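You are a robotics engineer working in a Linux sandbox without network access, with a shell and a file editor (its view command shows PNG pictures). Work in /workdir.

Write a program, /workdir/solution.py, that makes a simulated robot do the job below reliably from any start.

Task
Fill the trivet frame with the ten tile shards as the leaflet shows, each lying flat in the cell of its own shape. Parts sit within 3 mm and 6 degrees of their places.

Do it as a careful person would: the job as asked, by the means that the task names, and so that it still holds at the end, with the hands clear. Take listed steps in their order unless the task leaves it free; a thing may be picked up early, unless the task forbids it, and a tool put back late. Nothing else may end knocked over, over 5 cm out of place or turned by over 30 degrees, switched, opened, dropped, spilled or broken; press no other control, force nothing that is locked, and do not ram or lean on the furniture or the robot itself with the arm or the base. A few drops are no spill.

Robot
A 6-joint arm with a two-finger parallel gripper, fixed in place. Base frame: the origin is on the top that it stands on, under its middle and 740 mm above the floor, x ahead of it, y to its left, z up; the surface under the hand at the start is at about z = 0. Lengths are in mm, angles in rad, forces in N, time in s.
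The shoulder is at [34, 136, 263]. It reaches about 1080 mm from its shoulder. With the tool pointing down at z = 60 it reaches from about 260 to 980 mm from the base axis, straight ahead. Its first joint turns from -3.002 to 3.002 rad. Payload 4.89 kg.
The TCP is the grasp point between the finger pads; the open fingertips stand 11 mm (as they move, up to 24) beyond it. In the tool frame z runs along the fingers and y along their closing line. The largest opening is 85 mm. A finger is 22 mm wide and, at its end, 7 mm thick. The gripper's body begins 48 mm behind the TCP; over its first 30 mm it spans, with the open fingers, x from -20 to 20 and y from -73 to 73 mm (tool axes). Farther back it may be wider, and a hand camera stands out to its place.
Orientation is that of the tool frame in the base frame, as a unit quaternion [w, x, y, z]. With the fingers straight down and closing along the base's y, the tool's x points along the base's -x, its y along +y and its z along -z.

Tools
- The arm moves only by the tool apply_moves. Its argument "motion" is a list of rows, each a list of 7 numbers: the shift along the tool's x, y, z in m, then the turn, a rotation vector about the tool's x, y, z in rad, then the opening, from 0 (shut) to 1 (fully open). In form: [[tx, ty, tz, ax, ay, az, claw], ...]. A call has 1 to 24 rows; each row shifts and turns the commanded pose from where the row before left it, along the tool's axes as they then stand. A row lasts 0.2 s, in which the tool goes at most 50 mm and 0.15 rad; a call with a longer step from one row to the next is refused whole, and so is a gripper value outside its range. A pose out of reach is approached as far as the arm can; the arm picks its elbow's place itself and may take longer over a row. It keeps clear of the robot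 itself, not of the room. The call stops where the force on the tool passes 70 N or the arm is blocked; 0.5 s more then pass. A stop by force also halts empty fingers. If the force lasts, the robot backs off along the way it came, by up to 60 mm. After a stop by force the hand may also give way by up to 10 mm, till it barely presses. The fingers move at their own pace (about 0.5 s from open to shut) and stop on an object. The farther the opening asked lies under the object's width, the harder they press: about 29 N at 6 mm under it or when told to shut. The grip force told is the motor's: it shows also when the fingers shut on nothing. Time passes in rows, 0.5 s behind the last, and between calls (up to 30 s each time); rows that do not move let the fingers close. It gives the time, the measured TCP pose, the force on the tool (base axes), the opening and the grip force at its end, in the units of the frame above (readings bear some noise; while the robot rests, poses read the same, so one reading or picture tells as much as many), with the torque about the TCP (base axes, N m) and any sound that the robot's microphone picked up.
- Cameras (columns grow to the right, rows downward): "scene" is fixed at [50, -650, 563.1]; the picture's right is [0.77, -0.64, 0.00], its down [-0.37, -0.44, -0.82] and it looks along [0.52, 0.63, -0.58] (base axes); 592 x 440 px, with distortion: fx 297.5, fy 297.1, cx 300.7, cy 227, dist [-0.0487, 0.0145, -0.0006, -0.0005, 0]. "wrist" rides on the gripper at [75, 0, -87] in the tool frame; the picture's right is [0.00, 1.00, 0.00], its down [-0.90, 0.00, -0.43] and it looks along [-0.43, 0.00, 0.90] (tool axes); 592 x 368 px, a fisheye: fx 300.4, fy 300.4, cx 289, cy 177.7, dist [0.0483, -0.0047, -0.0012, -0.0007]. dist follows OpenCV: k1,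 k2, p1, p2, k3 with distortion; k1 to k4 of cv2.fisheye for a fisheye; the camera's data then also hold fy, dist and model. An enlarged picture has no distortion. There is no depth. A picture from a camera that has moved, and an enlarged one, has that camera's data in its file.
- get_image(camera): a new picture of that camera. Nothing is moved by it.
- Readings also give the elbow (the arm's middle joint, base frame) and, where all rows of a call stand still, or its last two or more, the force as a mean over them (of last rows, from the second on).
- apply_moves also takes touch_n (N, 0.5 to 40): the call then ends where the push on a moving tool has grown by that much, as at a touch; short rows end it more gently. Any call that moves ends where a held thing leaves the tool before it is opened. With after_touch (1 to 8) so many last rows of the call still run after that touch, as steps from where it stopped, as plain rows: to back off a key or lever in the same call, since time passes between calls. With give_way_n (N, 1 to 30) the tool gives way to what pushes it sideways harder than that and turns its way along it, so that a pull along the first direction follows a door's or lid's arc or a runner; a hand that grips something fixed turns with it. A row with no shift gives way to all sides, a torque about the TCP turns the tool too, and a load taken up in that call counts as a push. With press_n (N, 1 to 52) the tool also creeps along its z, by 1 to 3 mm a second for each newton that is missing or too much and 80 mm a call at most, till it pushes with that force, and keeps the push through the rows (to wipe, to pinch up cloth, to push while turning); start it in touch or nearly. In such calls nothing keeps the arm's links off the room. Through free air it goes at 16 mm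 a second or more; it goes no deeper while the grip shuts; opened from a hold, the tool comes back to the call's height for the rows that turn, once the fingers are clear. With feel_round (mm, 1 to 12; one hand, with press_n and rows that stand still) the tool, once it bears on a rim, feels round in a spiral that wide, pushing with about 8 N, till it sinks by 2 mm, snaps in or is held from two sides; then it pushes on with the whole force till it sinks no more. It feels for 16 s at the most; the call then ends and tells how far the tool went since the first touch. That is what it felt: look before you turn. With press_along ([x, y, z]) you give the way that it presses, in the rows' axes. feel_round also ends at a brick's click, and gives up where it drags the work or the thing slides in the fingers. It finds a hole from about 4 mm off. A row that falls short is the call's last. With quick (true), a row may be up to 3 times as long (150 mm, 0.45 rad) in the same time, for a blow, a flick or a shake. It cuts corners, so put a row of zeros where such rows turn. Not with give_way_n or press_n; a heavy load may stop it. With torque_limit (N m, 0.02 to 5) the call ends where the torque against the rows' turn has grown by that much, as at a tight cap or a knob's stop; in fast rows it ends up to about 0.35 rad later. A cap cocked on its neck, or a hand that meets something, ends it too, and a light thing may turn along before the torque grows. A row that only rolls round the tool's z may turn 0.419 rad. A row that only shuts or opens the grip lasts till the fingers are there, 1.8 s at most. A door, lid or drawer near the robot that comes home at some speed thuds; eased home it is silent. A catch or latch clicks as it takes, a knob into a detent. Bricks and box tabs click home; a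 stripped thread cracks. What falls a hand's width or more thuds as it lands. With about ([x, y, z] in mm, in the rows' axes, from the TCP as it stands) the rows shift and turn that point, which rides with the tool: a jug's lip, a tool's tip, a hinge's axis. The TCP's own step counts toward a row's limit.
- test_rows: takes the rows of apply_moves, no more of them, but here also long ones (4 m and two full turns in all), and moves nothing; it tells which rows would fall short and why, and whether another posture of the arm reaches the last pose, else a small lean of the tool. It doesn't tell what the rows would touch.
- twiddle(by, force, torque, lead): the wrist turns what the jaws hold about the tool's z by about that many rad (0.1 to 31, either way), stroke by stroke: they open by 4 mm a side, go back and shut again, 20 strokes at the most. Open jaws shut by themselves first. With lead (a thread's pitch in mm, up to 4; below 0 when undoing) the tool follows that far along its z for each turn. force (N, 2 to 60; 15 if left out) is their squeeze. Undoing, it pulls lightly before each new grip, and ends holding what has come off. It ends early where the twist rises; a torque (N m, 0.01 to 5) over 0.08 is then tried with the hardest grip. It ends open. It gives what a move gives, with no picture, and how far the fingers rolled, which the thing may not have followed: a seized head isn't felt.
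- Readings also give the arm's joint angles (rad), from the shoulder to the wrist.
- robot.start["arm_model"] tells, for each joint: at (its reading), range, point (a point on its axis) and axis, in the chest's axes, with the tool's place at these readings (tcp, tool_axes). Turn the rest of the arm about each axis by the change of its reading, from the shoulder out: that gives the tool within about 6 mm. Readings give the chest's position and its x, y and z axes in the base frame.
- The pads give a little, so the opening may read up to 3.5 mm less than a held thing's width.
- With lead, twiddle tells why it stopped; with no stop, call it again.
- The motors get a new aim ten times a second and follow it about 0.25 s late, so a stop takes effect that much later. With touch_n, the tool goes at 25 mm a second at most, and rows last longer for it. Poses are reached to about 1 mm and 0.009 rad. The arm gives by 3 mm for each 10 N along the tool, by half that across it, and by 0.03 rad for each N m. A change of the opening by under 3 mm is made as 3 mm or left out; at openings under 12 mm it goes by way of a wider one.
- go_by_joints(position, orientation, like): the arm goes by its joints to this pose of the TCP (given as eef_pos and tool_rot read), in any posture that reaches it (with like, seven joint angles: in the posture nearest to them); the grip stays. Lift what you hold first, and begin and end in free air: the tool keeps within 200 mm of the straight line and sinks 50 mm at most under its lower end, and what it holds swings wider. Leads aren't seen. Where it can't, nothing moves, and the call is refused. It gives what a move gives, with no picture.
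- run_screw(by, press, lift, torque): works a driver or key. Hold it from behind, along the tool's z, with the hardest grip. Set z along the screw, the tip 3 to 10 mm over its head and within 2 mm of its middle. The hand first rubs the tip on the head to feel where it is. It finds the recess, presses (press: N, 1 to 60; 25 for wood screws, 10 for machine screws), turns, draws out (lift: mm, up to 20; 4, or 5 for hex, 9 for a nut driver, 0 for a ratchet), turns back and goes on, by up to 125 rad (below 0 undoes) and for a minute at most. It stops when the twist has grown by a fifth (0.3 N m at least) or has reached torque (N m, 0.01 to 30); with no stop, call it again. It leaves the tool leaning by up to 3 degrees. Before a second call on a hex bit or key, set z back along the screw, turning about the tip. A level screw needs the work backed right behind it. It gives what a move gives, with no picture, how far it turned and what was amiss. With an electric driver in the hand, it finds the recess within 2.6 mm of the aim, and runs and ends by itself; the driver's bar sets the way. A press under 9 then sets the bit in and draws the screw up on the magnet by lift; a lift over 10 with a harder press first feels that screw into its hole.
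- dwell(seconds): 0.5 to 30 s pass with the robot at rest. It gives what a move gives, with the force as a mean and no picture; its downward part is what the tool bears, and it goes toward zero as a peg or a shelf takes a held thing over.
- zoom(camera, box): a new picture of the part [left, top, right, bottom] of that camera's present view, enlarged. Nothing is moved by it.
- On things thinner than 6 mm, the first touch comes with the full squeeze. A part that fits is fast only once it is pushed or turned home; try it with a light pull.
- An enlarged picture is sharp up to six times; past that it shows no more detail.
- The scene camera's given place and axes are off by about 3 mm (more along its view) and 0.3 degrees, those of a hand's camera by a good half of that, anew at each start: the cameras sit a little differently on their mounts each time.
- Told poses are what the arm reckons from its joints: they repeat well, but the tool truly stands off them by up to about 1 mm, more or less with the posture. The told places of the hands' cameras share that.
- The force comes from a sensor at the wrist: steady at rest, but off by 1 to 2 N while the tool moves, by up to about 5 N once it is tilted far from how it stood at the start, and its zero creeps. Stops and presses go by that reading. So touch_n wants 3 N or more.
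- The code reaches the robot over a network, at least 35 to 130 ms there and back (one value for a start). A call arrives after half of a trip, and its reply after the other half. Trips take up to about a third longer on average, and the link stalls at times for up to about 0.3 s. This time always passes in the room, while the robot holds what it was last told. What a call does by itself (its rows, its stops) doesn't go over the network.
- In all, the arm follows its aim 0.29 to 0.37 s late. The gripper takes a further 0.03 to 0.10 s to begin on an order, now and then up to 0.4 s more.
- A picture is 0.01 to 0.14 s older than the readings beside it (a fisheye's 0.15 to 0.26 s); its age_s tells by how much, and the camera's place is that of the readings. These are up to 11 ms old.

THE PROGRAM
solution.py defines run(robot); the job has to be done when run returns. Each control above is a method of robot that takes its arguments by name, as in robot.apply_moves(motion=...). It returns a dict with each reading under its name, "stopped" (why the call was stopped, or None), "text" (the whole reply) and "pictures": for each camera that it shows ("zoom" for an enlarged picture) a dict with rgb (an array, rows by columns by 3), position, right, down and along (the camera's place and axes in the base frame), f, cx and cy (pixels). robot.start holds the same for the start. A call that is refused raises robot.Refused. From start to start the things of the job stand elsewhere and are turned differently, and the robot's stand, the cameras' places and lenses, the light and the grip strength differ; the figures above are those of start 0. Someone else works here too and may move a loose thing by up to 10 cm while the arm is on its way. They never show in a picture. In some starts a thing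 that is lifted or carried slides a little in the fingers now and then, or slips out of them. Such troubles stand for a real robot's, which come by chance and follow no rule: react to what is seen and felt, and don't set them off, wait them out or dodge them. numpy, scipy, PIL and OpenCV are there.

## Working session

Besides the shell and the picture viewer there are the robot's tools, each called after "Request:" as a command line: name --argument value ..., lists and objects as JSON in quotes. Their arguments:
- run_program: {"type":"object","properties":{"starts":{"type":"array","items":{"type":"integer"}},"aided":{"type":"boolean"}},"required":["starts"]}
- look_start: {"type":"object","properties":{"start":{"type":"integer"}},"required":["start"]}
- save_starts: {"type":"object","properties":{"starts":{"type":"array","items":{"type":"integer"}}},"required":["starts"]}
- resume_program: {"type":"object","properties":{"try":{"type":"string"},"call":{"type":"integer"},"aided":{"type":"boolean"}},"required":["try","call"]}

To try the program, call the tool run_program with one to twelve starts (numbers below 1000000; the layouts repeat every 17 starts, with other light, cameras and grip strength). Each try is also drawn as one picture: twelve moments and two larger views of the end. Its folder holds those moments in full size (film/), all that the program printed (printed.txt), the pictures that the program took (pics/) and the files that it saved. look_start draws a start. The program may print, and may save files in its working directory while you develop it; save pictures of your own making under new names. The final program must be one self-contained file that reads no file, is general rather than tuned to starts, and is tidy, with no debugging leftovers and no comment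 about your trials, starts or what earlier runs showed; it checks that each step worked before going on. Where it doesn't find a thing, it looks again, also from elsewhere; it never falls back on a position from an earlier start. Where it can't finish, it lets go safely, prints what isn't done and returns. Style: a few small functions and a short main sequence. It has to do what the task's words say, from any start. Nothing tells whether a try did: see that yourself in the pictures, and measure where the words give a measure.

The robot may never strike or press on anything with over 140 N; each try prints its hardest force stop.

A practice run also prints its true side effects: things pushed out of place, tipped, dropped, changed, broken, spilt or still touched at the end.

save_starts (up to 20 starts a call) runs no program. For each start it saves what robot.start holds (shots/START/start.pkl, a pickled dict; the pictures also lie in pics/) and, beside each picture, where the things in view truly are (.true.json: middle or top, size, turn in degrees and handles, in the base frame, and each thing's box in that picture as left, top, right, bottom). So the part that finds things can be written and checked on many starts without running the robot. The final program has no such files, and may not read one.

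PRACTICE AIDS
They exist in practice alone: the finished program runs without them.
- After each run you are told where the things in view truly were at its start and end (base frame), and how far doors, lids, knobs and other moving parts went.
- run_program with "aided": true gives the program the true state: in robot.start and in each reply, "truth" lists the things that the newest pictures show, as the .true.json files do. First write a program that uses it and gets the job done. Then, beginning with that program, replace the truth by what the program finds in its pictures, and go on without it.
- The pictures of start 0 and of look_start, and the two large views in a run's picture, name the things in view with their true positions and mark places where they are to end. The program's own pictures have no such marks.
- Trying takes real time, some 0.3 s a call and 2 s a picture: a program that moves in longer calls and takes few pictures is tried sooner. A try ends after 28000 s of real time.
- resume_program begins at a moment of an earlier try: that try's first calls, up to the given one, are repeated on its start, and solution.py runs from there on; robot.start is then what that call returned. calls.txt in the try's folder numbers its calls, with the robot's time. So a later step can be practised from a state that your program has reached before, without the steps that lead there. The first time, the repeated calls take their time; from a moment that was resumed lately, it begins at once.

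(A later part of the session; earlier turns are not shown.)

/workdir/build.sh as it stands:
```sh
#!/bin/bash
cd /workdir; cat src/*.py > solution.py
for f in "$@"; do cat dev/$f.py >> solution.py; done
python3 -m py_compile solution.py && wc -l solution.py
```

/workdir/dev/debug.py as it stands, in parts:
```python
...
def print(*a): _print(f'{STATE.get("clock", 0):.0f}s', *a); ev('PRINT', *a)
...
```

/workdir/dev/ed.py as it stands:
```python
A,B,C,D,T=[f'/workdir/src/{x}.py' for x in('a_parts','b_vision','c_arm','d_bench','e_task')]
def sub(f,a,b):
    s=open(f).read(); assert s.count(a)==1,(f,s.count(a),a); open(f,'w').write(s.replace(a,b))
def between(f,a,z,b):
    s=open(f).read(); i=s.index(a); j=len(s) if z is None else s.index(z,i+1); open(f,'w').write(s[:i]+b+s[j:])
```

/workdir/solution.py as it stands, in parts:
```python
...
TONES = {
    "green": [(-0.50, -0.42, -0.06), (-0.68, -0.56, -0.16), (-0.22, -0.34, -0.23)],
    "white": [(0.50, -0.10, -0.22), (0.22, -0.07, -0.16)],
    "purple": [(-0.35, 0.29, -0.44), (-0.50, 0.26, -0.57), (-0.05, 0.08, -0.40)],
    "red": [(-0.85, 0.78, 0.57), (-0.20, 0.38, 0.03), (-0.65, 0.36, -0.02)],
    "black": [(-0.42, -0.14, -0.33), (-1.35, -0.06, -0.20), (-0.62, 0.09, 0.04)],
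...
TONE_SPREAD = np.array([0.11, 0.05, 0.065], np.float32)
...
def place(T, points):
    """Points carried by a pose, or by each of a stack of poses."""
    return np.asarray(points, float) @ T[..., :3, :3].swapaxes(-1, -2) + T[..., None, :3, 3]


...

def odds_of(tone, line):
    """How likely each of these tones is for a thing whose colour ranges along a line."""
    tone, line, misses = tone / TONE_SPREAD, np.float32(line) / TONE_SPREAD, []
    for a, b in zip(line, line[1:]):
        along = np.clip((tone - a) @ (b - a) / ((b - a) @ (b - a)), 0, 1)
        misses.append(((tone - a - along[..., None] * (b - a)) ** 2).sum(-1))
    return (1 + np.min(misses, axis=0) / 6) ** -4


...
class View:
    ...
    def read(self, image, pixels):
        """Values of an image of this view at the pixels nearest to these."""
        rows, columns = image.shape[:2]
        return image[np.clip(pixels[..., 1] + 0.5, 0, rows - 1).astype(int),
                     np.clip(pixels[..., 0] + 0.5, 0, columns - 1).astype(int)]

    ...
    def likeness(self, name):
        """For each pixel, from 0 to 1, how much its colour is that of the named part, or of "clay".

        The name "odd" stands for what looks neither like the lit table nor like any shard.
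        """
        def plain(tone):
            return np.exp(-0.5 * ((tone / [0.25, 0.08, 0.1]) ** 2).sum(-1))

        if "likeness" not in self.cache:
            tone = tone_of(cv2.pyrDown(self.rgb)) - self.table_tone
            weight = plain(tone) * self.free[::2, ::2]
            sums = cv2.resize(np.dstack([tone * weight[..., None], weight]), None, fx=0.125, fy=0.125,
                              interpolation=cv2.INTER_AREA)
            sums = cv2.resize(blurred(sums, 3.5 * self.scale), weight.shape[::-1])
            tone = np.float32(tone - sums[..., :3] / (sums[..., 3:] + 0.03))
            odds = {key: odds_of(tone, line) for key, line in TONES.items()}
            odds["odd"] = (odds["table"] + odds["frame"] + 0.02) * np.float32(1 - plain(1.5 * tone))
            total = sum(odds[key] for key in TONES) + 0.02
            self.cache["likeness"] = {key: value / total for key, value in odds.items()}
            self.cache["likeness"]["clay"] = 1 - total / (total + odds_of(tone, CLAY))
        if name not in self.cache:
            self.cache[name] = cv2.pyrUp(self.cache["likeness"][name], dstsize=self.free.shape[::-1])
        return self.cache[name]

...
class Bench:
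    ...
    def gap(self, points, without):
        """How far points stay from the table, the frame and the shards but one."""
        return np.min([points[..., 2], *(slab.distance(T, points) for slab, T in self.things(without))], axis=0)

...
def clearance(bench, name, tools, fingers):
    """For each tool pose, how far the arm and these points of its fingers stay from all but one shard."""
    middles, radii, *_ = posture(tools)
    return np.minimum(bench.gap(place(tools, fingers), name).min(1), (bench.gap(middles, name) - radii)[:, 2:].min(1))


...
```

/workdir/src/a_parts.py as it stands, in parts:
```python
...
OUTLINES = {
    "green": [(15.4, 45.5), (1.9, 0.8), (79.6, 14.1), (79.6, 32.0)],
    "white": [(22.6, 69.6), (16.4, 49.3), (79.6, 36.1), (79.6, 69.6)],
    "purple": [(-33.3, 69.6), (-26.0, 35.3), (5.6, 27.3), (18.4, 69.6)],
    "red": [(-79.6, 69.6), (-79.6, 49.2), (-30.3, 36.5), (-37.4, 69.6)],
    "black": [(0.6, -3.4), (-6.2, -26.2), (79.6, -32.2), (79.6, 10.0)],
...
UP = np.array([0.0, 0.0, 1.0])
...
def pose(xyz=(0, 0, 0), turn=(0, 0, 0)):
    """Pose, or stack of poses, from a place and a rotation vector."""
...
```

View /workdir/runs/017_start1026/film.png

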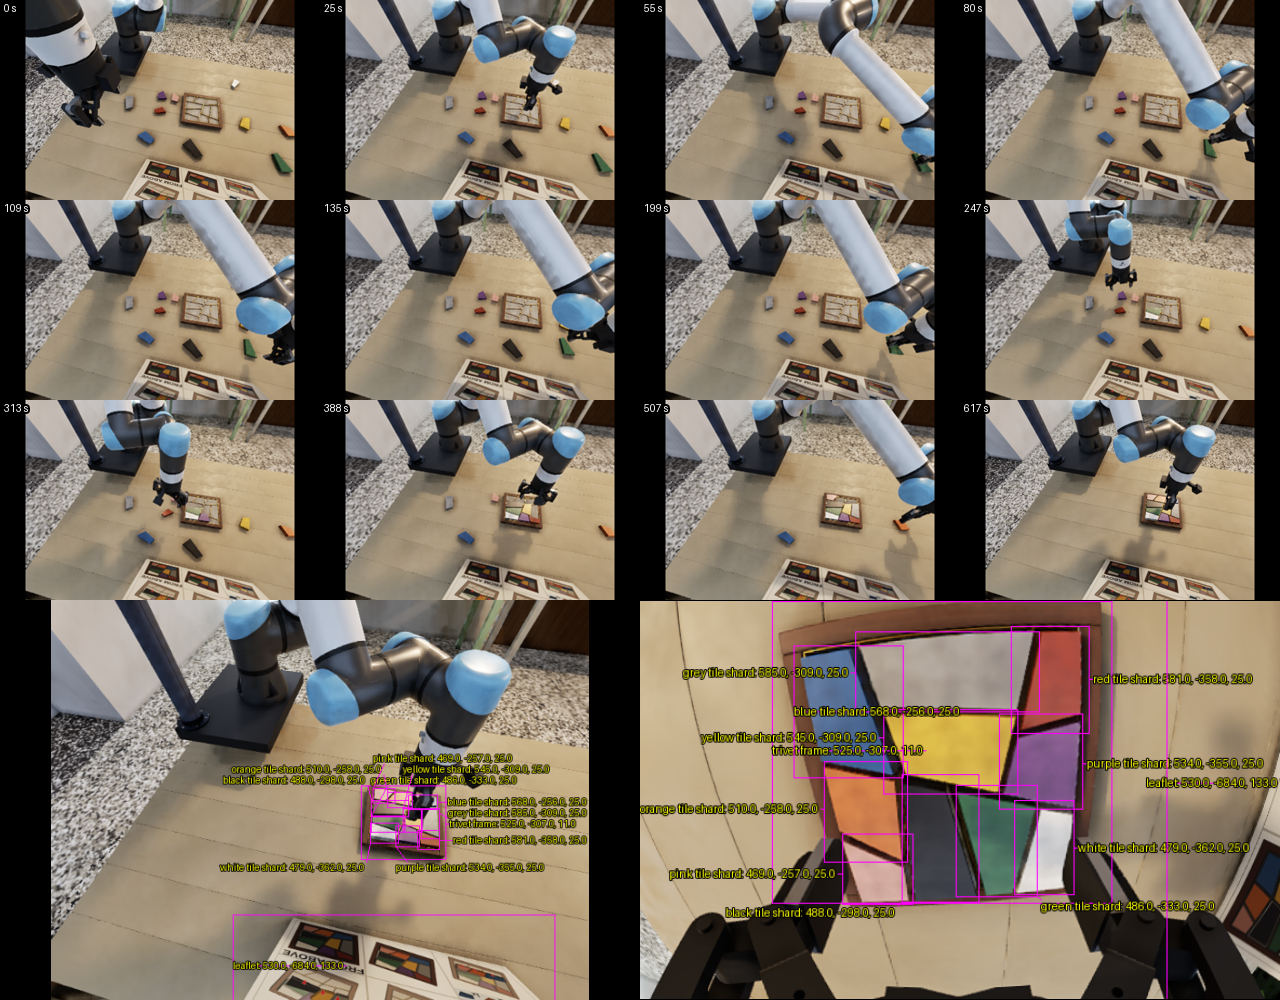

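```bash
cd /workdir && python3 - <<'E'
exec(open('dev/ed.py').read())
sub(B,'''def odds_of(tone, line):
    """How likely each of these tones is for a thing whose colour ranges along a line."""
    tone, line, misses = tone / TONE_SPREAD, np.float32(line) / TONE_SPREAD, []
    for a, b in zip(line, line[1:]):''','''def odds_of(tone, gamut):
    """How likely each of these tones is for a thing whose colour ranges along a line through the gamut."""
    tone, gamut, misses = tone / TONE_SPREAD, np.float32(gamut) / TONE_SPREAD, []
    for a, b in zip(gamut, gamut[1:]):''')
sub(B,"odds_of(tone, line) for key, line in TONES.items()","odds_of(tone, gamut) for key, gamut in TONES.items()")
sub(T,'''    return np.minimum(bench.gap(place(tools, fingers), name).min(1), (bench.gap(middles, name) - radii)[:, 2:].min(1))
''','''    arm_gap = (bench.gap(middles, name) - radii)[:, 2:].min(1)
    return np.minimum(bench.gap(place(tools, fingers), name).min(1), arm_gap)
''')
E
./build.sh; cp solution.py dev/sol_final1.py; md5sum solution.py; tail -32 solution.py
```

```text
1343 solution.py
441e899c79d78b0b141505677969c48d  solution.py
    except (Trouble, bench.robot.Refused) as trouble:
        print(f"{what}: {trouble}")
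        bench.troubles += 1
        recover(bench)


def install(bench, name):
    """Work at one shard until it is seen seated in its cell."""
    for turn in range(TRIES):
        if bench.is_seated(name) or bench.troubles > PATIENCE:
            return
        with attempt(bench, f"{name} shard"):
            if bench.stale:
                bench.survey()
            if name not in bench.shards:
                bench.seek(name)
            if not bench.is_seated(name):
                advance(bench, name, regrip=turn % 4 == 3)


def run(robot):
    bench, amiss = Bench(robot), list(SHARDS)
    for _ in range(ROUNDS):
        for name in amiss:
            install(bench, name)
        with attempt(bench, "last check"):
            amiss = bench.inspect()
        if not amiss:
            break
    with attempt(bench, "drawing back"):
        bench.arm.go([raised(bench.arm.aim, 100)])
    print(f"Not done: {', '.join(amiss)}" if amiss else "All ten shards lie in their cells.")
```

Request:
run_program --starts '[20417,31316,45120,58233,61907,70554,83421,99018,120345,250871,404040,777123]'

```text
start 20417: the program ran to its end; ended at 360 s after 298 calls; force stops 0; side effects: none; picture: runs/018_start20417/film.png
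truly, at the start (base frame, mm): trivet frame middle [623.0, -119.0, 11.0], turned -41.0 degrees; red tile shard middle [784.0, -473.0, 9.0], turned 71.0 degrees; purple tile shard middle [911.0, -274.0, 9.0], turned -85.0 degrees; white tile shard middle [422.0, -173.0, 9.0], turned 137.0 degrees; green tile shard middle [568.0, 67.0, 9.0], turned 14.0 degrees; grey tile shard middle [813.0, -109.0, 9.0], turned -129.0 degrees; yellow tile shard middle [480.0, -20.0, 9.0], turned -87.0 degrees; black tile shard middle [341.0, 23.0, 9.0], turned 141.0 degrees; blue tile shard middle [618.0, -462.0, 9.0], turned -146.0 degrees; orange tile shard middle [518.0, -257.0, 9.0], turned -11.0 degrees; pink tile shard middle [744.0, -261.0, 9.0], turned 74.0 degrees
truly, at the end (base frame, mm): trivet frame middle [623.0, -119.0, 11.0], turned -41.0 degrees; red tile shard middle [618.0, -43.0, 25.0], turned -42.0 degrees; purple tile shard middle [650.0, -79.0, 25.0], turned -42.0 degrees; white tile shard middle [695.0, -112.0, 25.0], turned -40.0 degrees; green tile shard middle [670.0, -129.0, 25.0], turned -41.0 degrees; grey tile shard middle [580.0, -77.0, 25.0], turned -42.0 degrees; yellow tile shard middle [608.0, -105.0, 25.0], turned -42.0 degrees; black tile shard middle [643.0, -153.0, 25.0], turned -41.0 degrees; blue tile shard middle [556.0, -126.0, 25.0], turned -41.0 degrees; orange tile shard middle [599.0, -165.0, 25.0], turned -42.0 degrees; pink tile shard middle [629.0, -193.0, 25.0], turned -41.0 degrees; leaflet middle [835.0, 104.0, 133.0], turned -50.0 degrees
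All ten shards lie in their cells.

start 31316: the program ran to its end; ended at 457 s after 352 calls; force stops 0; side effects: none; picture: runs/018_start31316/film.png
truly, at the start (base frame, mm): trivet frame middle [464.0, -294.0, 11.0], turned 179.0 degrees; red tile shard middle [389.0, -137.0, 9.0], turned -177.0 degrees; purple tile shard middle [581.0, -488.0, 9.0], turned -19.0 degrees; white tile shard middle [644.0, -235.0, 9.0], turned -25.0 degrees; green tile shard middle [803.0, -312.0, 9.0], turned -106.0 degrees; grey tile shard middle [377.0, -472.0, 9.0], turned 110.0 degrees; yellow tile shard middle [511.0, -133.0, 9.0], turned 173.0 degrees; black tile shard middle [650.0, -333.0, 9.0], turned -167.0 degrees; blue tile shard middle [257.0, -307.0, 9.0], turned 24.0 degrees; orange tile shard middle [754.0, -459.0, 9.0], turned -108.0 degrees; pink tile shard middle [112.0, -280.0, 9.0], turned 32.0 degrees
truly, at the end (base frame, mm): trivet frame middle [464.0, -294.0, 11.0], turned 179.0 degrees; red tile shard middle [518.0, -347.0, 25.0], turned 179.0 degrees; purple tile shard middle [470.0, -342.0, 25.0], turned 179.0 degrees; white tile shard middle [415.0, -345.0, 25.0], turned 179.0 degrees; green tile shard middle [424.0, -316.0, 25.0], turned 179.0 degrees; grey tile shard middle [525.0, -298.0, 25.0], turned 179.0 degrees; yellow tile shard middle [483.0, -295.0, 25.0], turned 179.0 degrees; black tile shard middle [428.0, -283.0, 25.0], turned 179.0 degrees; blue tile shard middle [511.0, -245.0, 25.0], turned 179.0 degrees; orange tile shard middle [452.0, -244.0, 25.0], turned 179.0 degrees; pink tile shard middle [412.0, -241.0, 25.0], turned 180.0 degrees; leaflet middle [501.0, -653.0, 133.0], turned -179.0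 degrees
All ten shards lie in their cells.

start 45120: the program ran to its end; ended at 402 s after 316 calls; force stops 0; side effects: none; picture: runs/018_start45120/film.png
truly, at the start (base frame, mm): trivet frame middle [464.0, -293.0, 11.0], turned 179.0 degrees; red tile shard middle [389.0, -137.0, 9.0], turned -177.0 degrees; purple tile shard middle [581.0, -488.0, 9.0], turned -19.0 degrees; white tile shard middle [644.0, -235.0, 9.0], turned -25.0 degrees; green tile shard middle [803.0, -312.0, 9.0], turned -106.0 degrees; grey tile shard middle [377.0, -472.0, 9.0], turned 110.0 degrees; yellow tile shard middle [511.0, -133.0, 9.0], turned 173.0 degrees; black tile shard middle [650.0, -333.0, 9.0], turned -167.0 degrees; blue tile shard middle [257.0, -307.0, 9.0], turned 24.0 degrees; orange tile shard middle [754.0, -459.0, 9.0], turned -108.0 degrees; pink tile shard middle [112.0, -280.0, 9.0], turned 32.0 degrees; leaflet middle [501.0, -653.0, 133.0], turned -179.0 degrees
truly, at the end (base frame, mm): trivet frame middle [464.0, -294.0, 11.0], turned 179.0 degrees; red tile shard middle [518.0, -348.0, 25.0], turned 179.0 degrees; purple tile shard middle [470.0, -342.0, 25.0], turned 179.0 degrees; white tile shard middle [414.0, -345.0, 25.0], turned 179.0 degrees; green tile shard middle [423.0, -317.0, 25.0], turned 179.0 degrees; grey tile shard middle [525.0, -298.0, 25.0], turned 179.0 degrees; yellow tile shard middle [484.0, -295.0, 25.0], turned 179.0 degrees; black tile shard middle [427.0, -282.0, 25.0], turned 179.0 degrees; blue tile shard middle [510.0, -245.0, 25.0], turned 179.0 degrees; orange tile shard middle [451.0, -243.0, 25.0], turned 179.0 degrees; pink tile shard middle [411.0, -240.0, 25.0],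 turned 178.0 degrees; leaflet middle [501.0, -653.0, 133.0], turned -179.0 degrees
All ten shards lie in their cells.

start 58233: the program ran to its end; ended at 438 s after 341 calls; force stops 0; side effects: none; picture: runs/018_start58233/film.png
truly, at the start (base frame, mm): trivet frame middle [355.0, -585.0, 11.0], turned -6.0 degrees; red tile shard middle [147.0, -529.0, 9.0], turned -102.0 degrees; purple tile shard middle [320.0, -896.0, 9.0], turned -33.0 degrees; white tile shard middle [149.0, -257.0, 9.0], turned 167.0 degrees; green tile shard middle [528.0, -303.0, 9.0], turned 114.0 degrees; grey tile shard middle [113.0, -632.0, 9.0], turned -2.0 degrees; yellow tile shard middle [312.0, -365.0, 9.0], turned -33.0 degrees; black tile shard middle [428.0, -406.0, 9.0], turned 88.0 degrees; blue tile shard middle [364.0, -759.0, 9.0], turned 73.0 degrees; orange tile shard middle [520.0, -436.0, 9.0], turned -84.0 degrees; pink tile shard middle [201.0, -755.0, 9.0], turned -12.0 degrees; leaflet middle [680.0, -509.0, 133.0], turned -91.0 degrees
truly, at the end (base frame, mm): trivet frame middle [355.0, -586.0, 11.0], turned -6.0 degrees; red tile shard middle [306.0, -527.0, 25.0], turned -6.0 degrees; purple tile shard middle [352.0, -537.0, 25.0], turned -6.0 degrees; white tile shard middle [410.0, -538.0, 25.0], turned -6.0 degrees; green tile shard middle [398.0, -568.0, 25.0], turned -6.0 degrees; grey tile shard middle [296.0, -577.0, 25.0], turned -6.0 degrees; yellow tile shard middle [336.0, -583.0, 25.0], turned -6.0 degrees; black tile shard middle [391.0, -601.0, 25.0], turned -6.0 degrees; blue tile shard middle [306.0, -630.0, 25.0], turned -6.0 degrees; orange tile shard middle [363.0, -637.0, 25.0], turned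 -6.0 degrees; pink tile shard middle [403.0, -643.0, 25.0], turned -7.0 degrees; leaflet middle [680.0, -509.0, 133.0], turned -91.0 degrees
All ten shards lie in their cells.

start 61907: the program ran to its end; ended at 477 s after 377 calls; force stops 0; side effects: none; picture: runs/018_start61907/film.png
truly, at the start (base frame, mm): trivet frame middle [513.0, -331.0, 11.0], turned 177.0 degrees; red tile shard middle [259.0, -507.0, 9.0], turned -163.0 degrees; purple tile shard middle [241.0, -434.0, 9.0], turned 139.0 degrees; white tile shard middle [693.0, -300.0, 9.0], turned 86.0 degrees; green tile shard middle [679.0, -421.0, 9.0], turned -27.0 degrees; grey tile shard middle [236.0, -346.0, 9.0], turned 95.0 degrees; yellow tile shard middle [548.0, -130.0, 9.0], turned 113.0 degrees; black tile shard middle [806.0, -287.0, 9.0], turned -139.0 degrees; blue tile shard middle [332.0, -426.0, 9.0], turned -39.0 degrees; orange tile shard middle [458.0, -505.0, 9.0], turned -84.0 degrees; pink tile shard middle [328.0, -122.0, 9.0], turned -91.0 degrees; leaflet middle [465.0, -680.0, 133.0], turned 178.0 degrees
truly, at the end (base frame, mm): trivet frame middle [513.0, -331.0, 11.0], turned 177.0 degrees; red tile shard middle [565.0, -387.0, 25.0], turned 177.0 degrees; purple tile shard middle [518.0, -380.0, 25.0], turned 177.0 degrees; white tile shard middle [462.0, -382.0, 25.0], turned 179.0 degrees; green tile shard middle [471.0, -352.0, 25.0], turned 177.0 degrees; grey tile shard middle [574.0, -337.0, 25.0], turned 177.0 degrees; yellow tile shard middle [533.0, -334.0, 25.0], turned 177.0 degrees; black tile shard middle [476.0, -319.0, 25.0], turned 177.0 degrees; blue tile shard middle [561.0, -284.0, 25.0], turned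 178.0 degrees; orange tile shard middle [503.0, -281.0, 25.0], turned 177.0 degrees; pink tile shard middle [461.0, -277.0, 25.0], turned 177.0 degrees; leaflet middle [465.0, -680.0, 133.0], turned 178.0 degrees
green shard: stopped in row 4: the held thing left the tool
red shard: the fingers did not close on it
All ten shards lie in their cells.

start 70554: the program ran to its end; ended at 524 s after 375 calls; force stops 0; side effects: none; picture: runs/018_start70554/film.png
truly, at the start (base frame, mm): trivet frame middle [530.0, -220.0, 11.0], turned -180.0 degrees; red tile shard middle [481.0, -395.0, 9.0], turned 108.0 degrees; purple tile shard middle [350.0, -343.0, 9.0], turned -6.0 degrees; white tile shard middle [810.0, -265.0, 9.0], turned -15.0 degrees; green tile shard middle [570.0, -389.0, 9.0], turned 160.0 degrees; grey tile shard middle [536.0, -75.0, 9.0], turned 29.0 degrees; yellow tile shard middle [688.0, -161.0, 9.0], turned 133.0 degrees; black tile shard middle [917.0, -281.0, 9.0], turned -85.0 degrees; blue tile shard middle [292.0, -273.0, 9.0], turned 159.0 degrees; orange tile shard middle [720.0, -354.0, 9.0], turned 159.0 degrees; pink tile shard middle [449.0, -4.0, 9.0], turned -98.0 degrees
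truly, at the end (base frame, mm): trivet frame middle [530.0, -220.0, 11.0], turned 180.0 degrees; red tile shard middle [585.0, -273.0, 25.0], turned 180.0 degrees; purple tile shard middle [538.0, -269.0, 25.0], turned -180.0 degrees; white tile shard middle [481.0, -273.0, 25.0], turned 179.0 degrees; green tile shard middle [490.0, -243.0, 25.0], turned 180.0 degrees; grey tile shard middle [590.0, -223.0, 25.0], turned -180.0 degrees; yellow tile shard middle [550.0, -222.0, 25.0], turned -179.0 degrees; black tile shard middle [493.0, -209.0, 25.0], turned 180.0 degrees; blue tile shard middle [575.0, -170.0, 25.0], turned -180.0 degrees; orange tile shard middle [517.0, -170.0, 25.0], turned 180.0 degrees; pink tile shard middle [477.0, -168.0, 25.0], turned -180.0 degrees; leaflet middle [481.0, -561.0, 133.0], turned -175.0 degrees
white shard: stopped in row 4: the held thing left the tool
purple shard: stopped in row 6: the held thing left the tool
All ten shards lie in their cells.

start 83421: the program ran to its end; ended at 379 s after 298 calls; force stops 0; side effects: none; picture: runs/018_start83421/film.png
truly, at the start (base frame, mm): trivet frame middle [464.0, -294.0, 11.0], turned 179.0 degrees; red tile shard middle [389.0, -137.0, 9.0], turned -177.0 degrees; purple tile shard middle [581.0, -488.0, 9.0], turned -19.0 degrees; white tile shard middle [644.0, -235.0, 9.0], turned -25.0 degrees; green tile shard middle [803.0, -312.0, 9.0], turned -106.0 degrees; grey tile shard middle [377.0, -472.0, 9.0], turned 110.0 degrees; yellow tile shard middle [511.0, -133.0, 9.0], turned 173.0 degrees; black tile shard middle [650.0, -333.0, 9.0], turned -167.0 degrees; blue tile shard middle [257.0, -307.0, 9.0], turned 24.0 degrees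; orange tile shard middle [754.0, -459.0, 9.0], turned -108.0 degrees; pink tile shard middle [112.0, -280.0, 9.0], turned 32.0 degrees
truly, at the end (base frame, mm): trivet frame middle [464.0, -294.0, 11.0], turned 179.0 degrees; red tile shard middle [517.0, -348.0, 25.0], turned 179.0 degrees; purple tile shard middle [470.0, -342.0, 25.0], turned 179.0 degrees; white tile shard middle [415.0, -346.0, 25.0], turned 178.0 degrees; green tile shard middle [423.0, -316.0, 25.0], turned 179.0 degrees; grey tile shard middle [525.0, -298.0, 25.0], turned 179.0 degrees; yellow tile shard middle [484.0, -296.0, 25.0], turned 179.0 degrees; black tile shard middle [428.0, -282.0, 25.0], turned 179.0 degrees; blue tile shard middle [510.0, -245.0, 25.0], turned 179.0 degrees; orange tile shard middle [451.0, -243.0, 25.0], turned 179.0 degrees; pink tile shard middle [412.0, -241.0, 25.0], turned 179.0 degrees; leaflet middle [501.0, -653.0, 133.0], turned -179.0 degrees
All ten shards lie in their cells.

start 99018: the program ran to its end; ended at 389 s after 307 calls; force stops 0; side effects: none; picture: runs/018_start99018/film.png
truly, at the start (base frame, mm): trivet frame middle [513.0, -331.0, 11.0], turned 177.0 degrees; red tile shard middle [259.0, -507.0, 9.0], turned -163.0 degrees; purple tile shard middle [241.0, -434.0, 9.0], turned 139.0 degrees; white tile shard middle [693.0, -300.0, 9.0], turned 86.0 degrees; green tile shard middle [679.0, -421.0, 9.0], turned -27.0 degrees; grey tile shard middle [236.0, -346.0, 9.0], turned 95.0 degrees; yellow tile shard middle [548.0, -130.0, 9.0], turned 113.0 degrees; black tile shard middle [806.0, -287.0, 9.0], turned -139.0 degrees; blue tile shard middle [332.0, -426.0, 9.0], turned -39.0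 degrees; orange tile shard middle [458.0, -505.0, 9.0], turned -84.0 degrees; pink tile shard middle [328.0, -122.0, 9.0], turned -91.0 degrees; leaflet middle [465.0, -680.0, 133.0], turned 178.0 degrees
truly, at the end (base frame, mm): trivet frame middle [513.0, -331.0, 11.0], turned 177.0 degrees; red tile shard middle [565.0, -387.0, 25.0], turned 177.0 degrees; purple tile shard middle [519.0, -380.0, 25.0], turned 177.0 degrees; white tile shard middle [462.0, -382.0, 25.0], turned 179.0 degrees; green tile shard middle [472.0, -352.0, 25.0], turned 177.0 degrees; grey tile shard middle [573.0, -338.0, 25.0], turned 177.0 degrees; yellow tile shard middle [533.0, -334.0, 25.0], turned 178.0 degrees; black tile shard middle [476.0, -319.0, 25.0], turned 177.0 degrees; blue tile shard middle [561.0, -285.0, 25.0], turned 177.0 degrees; orange tile shard middle [503.0, -281.0, 25.0], turned 177.0 degrees; pink tile shard middle [462.0, -277.0, 25.0], turned 177.0 degrees; leaflet middle [465.0, -680.0, 133.0], turned 178.0 degrees
All ten shards lie in their cells.

start 120345: the program ran to its end; ended at 397 s after 316 calls; force stops 0; side effects: none; picture: runs/018_start120345/film.png
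truly, at the start (base frame, mm): trivet frame middle [464.0, -293.0, 11.0], turned 179.0 degrees; red tile shard middle [389.0, -137.0, 9.0], turned -177.0 degrees; purple tile shard middle [581.0, -488.0, 9.0], turned -19.0 degrees; white tile shard middle [644.0, -235.0, 9.0], turned -25.0 degrees; green tile shard middle [803.0, -312.0, 9.0], turned -106.0 degrees; grey tile shard middle [377.0, -472.0, 9.0], turned 110.0 degrees; yellow tile shard middle [511.0, -133.0, 9.0], turned 173.0 degrees; black tile shard middle [650.0, -333.0, 9.0], turned -167.0 degrees; blue tile shard middle [257.0, -307.0, 9.0], turned 24.0 degrees; orange tile shard middle [754.0, -459.0, 9.0], turned -108.0 degrees; pink tile shard middle [112.0, -280.0, 9.0], turned 32.0 degrees
truly, at the end (base frame, mm): trivet frame middle [464.0, -293.0, 11.0], turned 179.0 degrees; red tile shard middle [518.0, -347.0, 25.0], turned 179.0 degrees; purple tile shard middle [471.0, -342.0, 25.0], turned 179.0 degrees; white tile shard middle [414.0, -345.0, 25.0], turned 179.0 degrees; green tile shard middle [424.0, -315.0, 25.0], turned 179.0 degrees; grey tile shard middle [525.0, -297.0, 25.0], turned 179.0 degrees; yellow tile shard middle [484.0, -295.0, 25.0], turned 179.0 degrees; black tile shard middle [427.0, -282.0, 25.0], turned 179.0 degrees; blue tile shard middle [510.0, -244.0, 25.0], turned 179.0 degrees; orange tile shard middle [452.0, -244.0, 25.0], turned 179.0 degrees; pink tile shard middle [411.0, -240.0, 25.0], turned 179.0 degrees; leaflet middle [501.0, -653.0, 133.0], turned -179.0 degrees
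All ten shards lie in their cells.

start 250871: the program ran to its end; ended at 575 s after 424 calls; force stops 0; side effects: none; picture: runs/018_start250871/film.png
truly, at the start (base frame, mm): trivet frame middle [464.0, -293.0, 11.0], turned 179.0 degrees; red tile shard middle [389.0, -137.0, 9.0], turned -177.0 degrees; purple tile shard middle [581.0, -488.0, 9.0], turned -19.0 degrees; white tile shard middle [644.0, -235.0, 9.0], turned -25.0 degrees; green tile shard middle [803.0, -312.0, 9.0], turned -106.0 degrees; grey tile shard middle [377.0, -472.0, 9.0], turned 110.0 degrees; yellow tile shard middle [511.0, -133.0, 9.0], turned 173.0 degrees; black tile shard middle [650.0, -333.0, 9.0], turned -167.0 degrees; blue tile shard middle [257.0, -307.0, 9.0], turned 24.0 degrees; orange tile shard middle [754.0, -459.0, 9.0], turned -108.0 degrees; pink tile shard middle [112.0, -280.0, 9.0], turned 32.0 degrees
truly, at the end (base frame, mm): trivet frame middle [464.0, -293.0, 11.0], turned 179.0 degrees; red tile shard middle [518.0, -348.0, 25.0], turned 179.0 degrees; purple tile shard middle [471.0, -342.0, 25.0], turned 179.0 degrees; white tile shard middle [414.0, -346.0, 25.0], turned 178.0 degrees; green tile shard middle [423.0, -317.0, 25.0], turned 179.0 degrees; grey tile shard middle [525.0, -298.0, 25.0], turned 179.0 degrees; yellow tile shard middle [484.0, -296.0, 25.0], turned 180.0 degrees; black tile shard middle [427.0, -281.0, 25.0], turned 179.0 degrees; blue tile shard middle [510.0, -245.0, 25.0], turned 179.0 degrees; orange tile shard middle [452.0, -243.0, 25.0], turned 179.0 degrees; pink tile shard middle [412.0, -240.0, 25.0], turned 179.0 degrees; leaflet middle [501.0, -653.0, 133.0], turned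 -179.0 degrees
green shard: stopped in row 4: the held thing left the tool
green shard: stopped in row 4: the held thing left the tool
black shard: stopped in row 4: the held thing left the tool
All ten shards lie in their cells.

start 404040: the program ran to its end; ended at 416 s after 336 calls; force stops 0; side effects: none; picture: runs/018_start404040/film.png
truly, at the start (base frame, mm): trivet frame middle [380.0, -477.0, 11.0], turned -180.0 degrees; red tile shard middle [344.0, -738.0, 9.0], turned -122.0 degrees; purple tile shard middle [194.0, -861.0, 9.0], turned -124.0 degrees; white tile shard middle [39.0, -273.0, 9.0], turned 127.0 degrees; green tile shard middle [496.0, -170.0, 9.0], turned -127.0 degrees; grey tile shard middle [247.0, -639.0, 9.0], turned 16.0 degrees; yellow tile shard middle [432.0, -329.0, 9.0], turned 61.0 degrees; black tile shard middle [73.0, -478.0, 9.0], turned 173.0 degrees; blue tile shard middle [158.0, -725.0, 9.0], turned 115.0 degrees; orange tile shard middle [267.0, -163.0, 9.0], turned 131.0 degrees; pink tile shard middle [239.0, -537.0, 9.0], turned 115.0 degrees; leaflet middle [611.0, -505.0, 133.0], turned -86.0 degrees
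truly, at the end (base frame, mm): trivet frame middle [380.0, -477.0, 11.0], turned -180.0 degrees; red tile shard middle [435.0, -529.0, 25.0], turned -180.0 degrees; purple tile shard middle [388.0, -525.0, 25.0], turned 180.0 degrees; white tile shard middle [332.0, -531.0, 25.0], turned -179.0 degrees; green tile shard middle [339.0, -500.0, 25.0], turned -179.0 degrees; grey tile shard middle [440.0, -480.0, 25.0], turned -180.0 degrees; yellow tile shard middle [399.0, -478.0, 25.0], turned -180.0 degrees; black tile shard middle [343.0, -466.0, 25.0], turned -180.0 degrees; blue tile shard middle [424.0, -428.0, 25.0], turned 180.0 degrees; orange tile shard middle [366.0, -426.0, 25.0], turned -180.0 degrees; pink tile shard middle [326.0, -425.0, 25.0], turned -179.0 degrees; leaflet middle [611.0, -505.0, 133.0], turned -86.0 degrees
All ten shards lie in their cells.

start 777123: the program ran to its end; ended at 474 s after 352 calls; force stops 0; side effects: none; picture: runs/018_start777123/film.png
truly, at the start (base frame, mm): trivet frame middle [464.0, -293.0, 11.0], turned 179.0 degrees; red tile shard middle [389.0, -137.0, 9.0], turned -177.0 degrees; purple tile shard middle [581.0, -488.0, 9.0], turned -19.0 degrees; white tile shard middle [644.0, -235.0, 9.0], turned -25.0 degrees; green tile shard middle [803.0, -312.0, 9.0], turned -106.0 degrees; grey tile shard middle [377.0, -472.0, 9.0], turned 110.0 degrees; yellow tile shard middle [511.0, -133.0, 9.0], turned 173.0 degrees; black tile shard middle [650.0, -333.0, 9.0], turned -167.0 degrees; blue tile shard middle [257.0, -307.0, 9.0], turned 24.0 degrees; orange tile shard middle [754.0, -459.0, 9.0], turned -108.0 degrees; pink tile shard middle [112.0, -280.0, 9.0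], turned 32.0 degrees
truly, at the end (base frame, mm): trivet frame middle [464.0, -294.0, 11.0], turned 179.0 degrees; red tile shard middle [518.0, -347.0, 25.0], turned 179.0 degrees; purple tile shard middle [471.0, -342.0, 25.0], turned 179.0 degrees; white tile shard middle [415.0, -345.0, 25.0], turned 179.0 degrees; green tile shard middle [424.0, -316.0, 25.0], turned 179.0 degrees; grey tile shard middle [525.0, -298.0, 25.0], turned 179.0 degrees; yellow tile shard middle [484.0, -296.0, 25.0], turned 179.0 degrees; black tile shard middle [427.0, -282.0, 25.0], turned 179.0 degrees; blue tile shard middle [511.0, -245.0, 25.0], turned 179.0 degrees; orange tile shard middle [451.0, -244.0, 25.0], turned 179.0 degrees; pink tile shard middle [412.0, -241.0, 25.0], turned 179.0 degrees; leaflet middle [501.0, -653.0, 133.0], turned -179.0 degrees
All ten shards lie in their cells.
```

```bash
cd /workdir
cat > dev/chk.py <<'E'
# stdin rows: start, frame x y yaw, then x y yaw for red purple white green grey yellow black blue orange pink
import sys; exec(open('src/a_parts.py').read())
for row in sys.stdin:
    v=np.array(row.split(),float); F=pose([*v[1:3],0],UP*np.radians(v[3])); E=[]
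    for n,(x,y,a) in zip('red purple white green grey yellow black blue orange pink'.split(),v[4:].reshape(10,3)):
        o=np.array(OUTLINES[n]); p=place(F,[[*(o.min(0)+o.max(0))/2,0]])[0]; E.append((np.hypot(x-p[0],y-p[1]),abs((a-v[3]+180)%360-180)))
    print(int(v[0]),'worst mm %.1f deg %.0f'%tuple(np.max(E,0)))
E
python3 dev/chk.py <<'E'
20417 623 -119 -41 618 -43 -42 650 -79 -42 695 -112 -40 670 -129 -41 580 -77 -42 608 -105 -42 643 -153 -41 556 -126 -41 599 -165 -42 629 -193 -41
31316 464 -294 179 518 -347 179 470 -342 179 415 -345 179 424 -316 179 525 -298 179 483 -295 179 428 -283 179 511 -245 179 452 -244 179 412 -241 180
45120 464 -294 179 518 -348 179 470 -342 179 414 -345 179 423 -317 179 525 -298 179 484 -295 179 427 -282 179 510 -245 179 451 -243 179 411 -240 178
58233 355 -586 -6 306 -527 -6 352 -537 -6 410 -538 -6 398 -568 -6 296 -577 -6 336 -583 -6 391 -601 -6 306 -630 -6 363 -637 -6 403 -643 -7
61907 513 -331 177 565 -387 177 518 -380 177 462 -382 179 471 -352 177 574 -337 177 533 -334 177 476 -319 177 561 -284 178 503 -281 177 461 -277 177
70554 530 -220 180 585 -273 180 538 -269 -180 481 -273 179 490 -243 180 590 -223 -180 550 -222 -179 493 -209 180 575 -170 -180 517 -170 180 477 -168 -180
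83421 464 -294 179 517 -348 179 470 -342 179 415 -346 178 423 -316 179 525 -298 179 484 -296 179 428 -282 179 510 -245 179 451 -243 179 412 -241 179
99018 513 -331 177 565 -387 177 519 -380 177 462 -382 179 472 -352 177 573 -338 177 533 -334 178 476 -319 177 561 -285 177 503 -281 177 462 -277 177
120345 464 -293 179 518 -347 179 471 -342 179 414 -345 179 424 -315 179 525 -297 179 484 -295 179 427 -282 179 510 -244 179 452 -244 179 411 -240 179
250871 464 -293 179 518 -348 179 471 -342 179 414 -346 178 423 -317 179 525 -298 179 484 -296 180 427 -281 179 510 -245 179 452 -243 179 412 -240 179
404040 380 -477 -180 435 -529 -180 388 -525 180 332 -531 -179 339 -500 -179 440 -480 -180 399 -478 -180 343 -466 -180 424 -428 180 366 -426 -180 326 -425 -179
777123 464 -294 179 518 -347 179 471 -342 179 415 -345 179 424 -316 179 525 -298 179 484 -296 179 427 -282 179 511 -245 179 451 -244 179 412 -241 179
E
```

```text
20417 worst mm 1.8 deg 1
31316 worst mm 1.2 deg 1
45120 worst mm 1.5 deg 1
58233 worst mm 1.8 deg 1
61907 worst mm 1.4 deg 2
70554 worst mm 1.0 deg 1
83421 worst mm 1.0 deg 1
99018 worst mm 1.4 deg 2
120345 worst mm 1.2 deg 0
250871 worst mm 1.6 deg 1
404040 worst mm 1.4 deg 1
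777123 worst mm 1.2 deg 0
```

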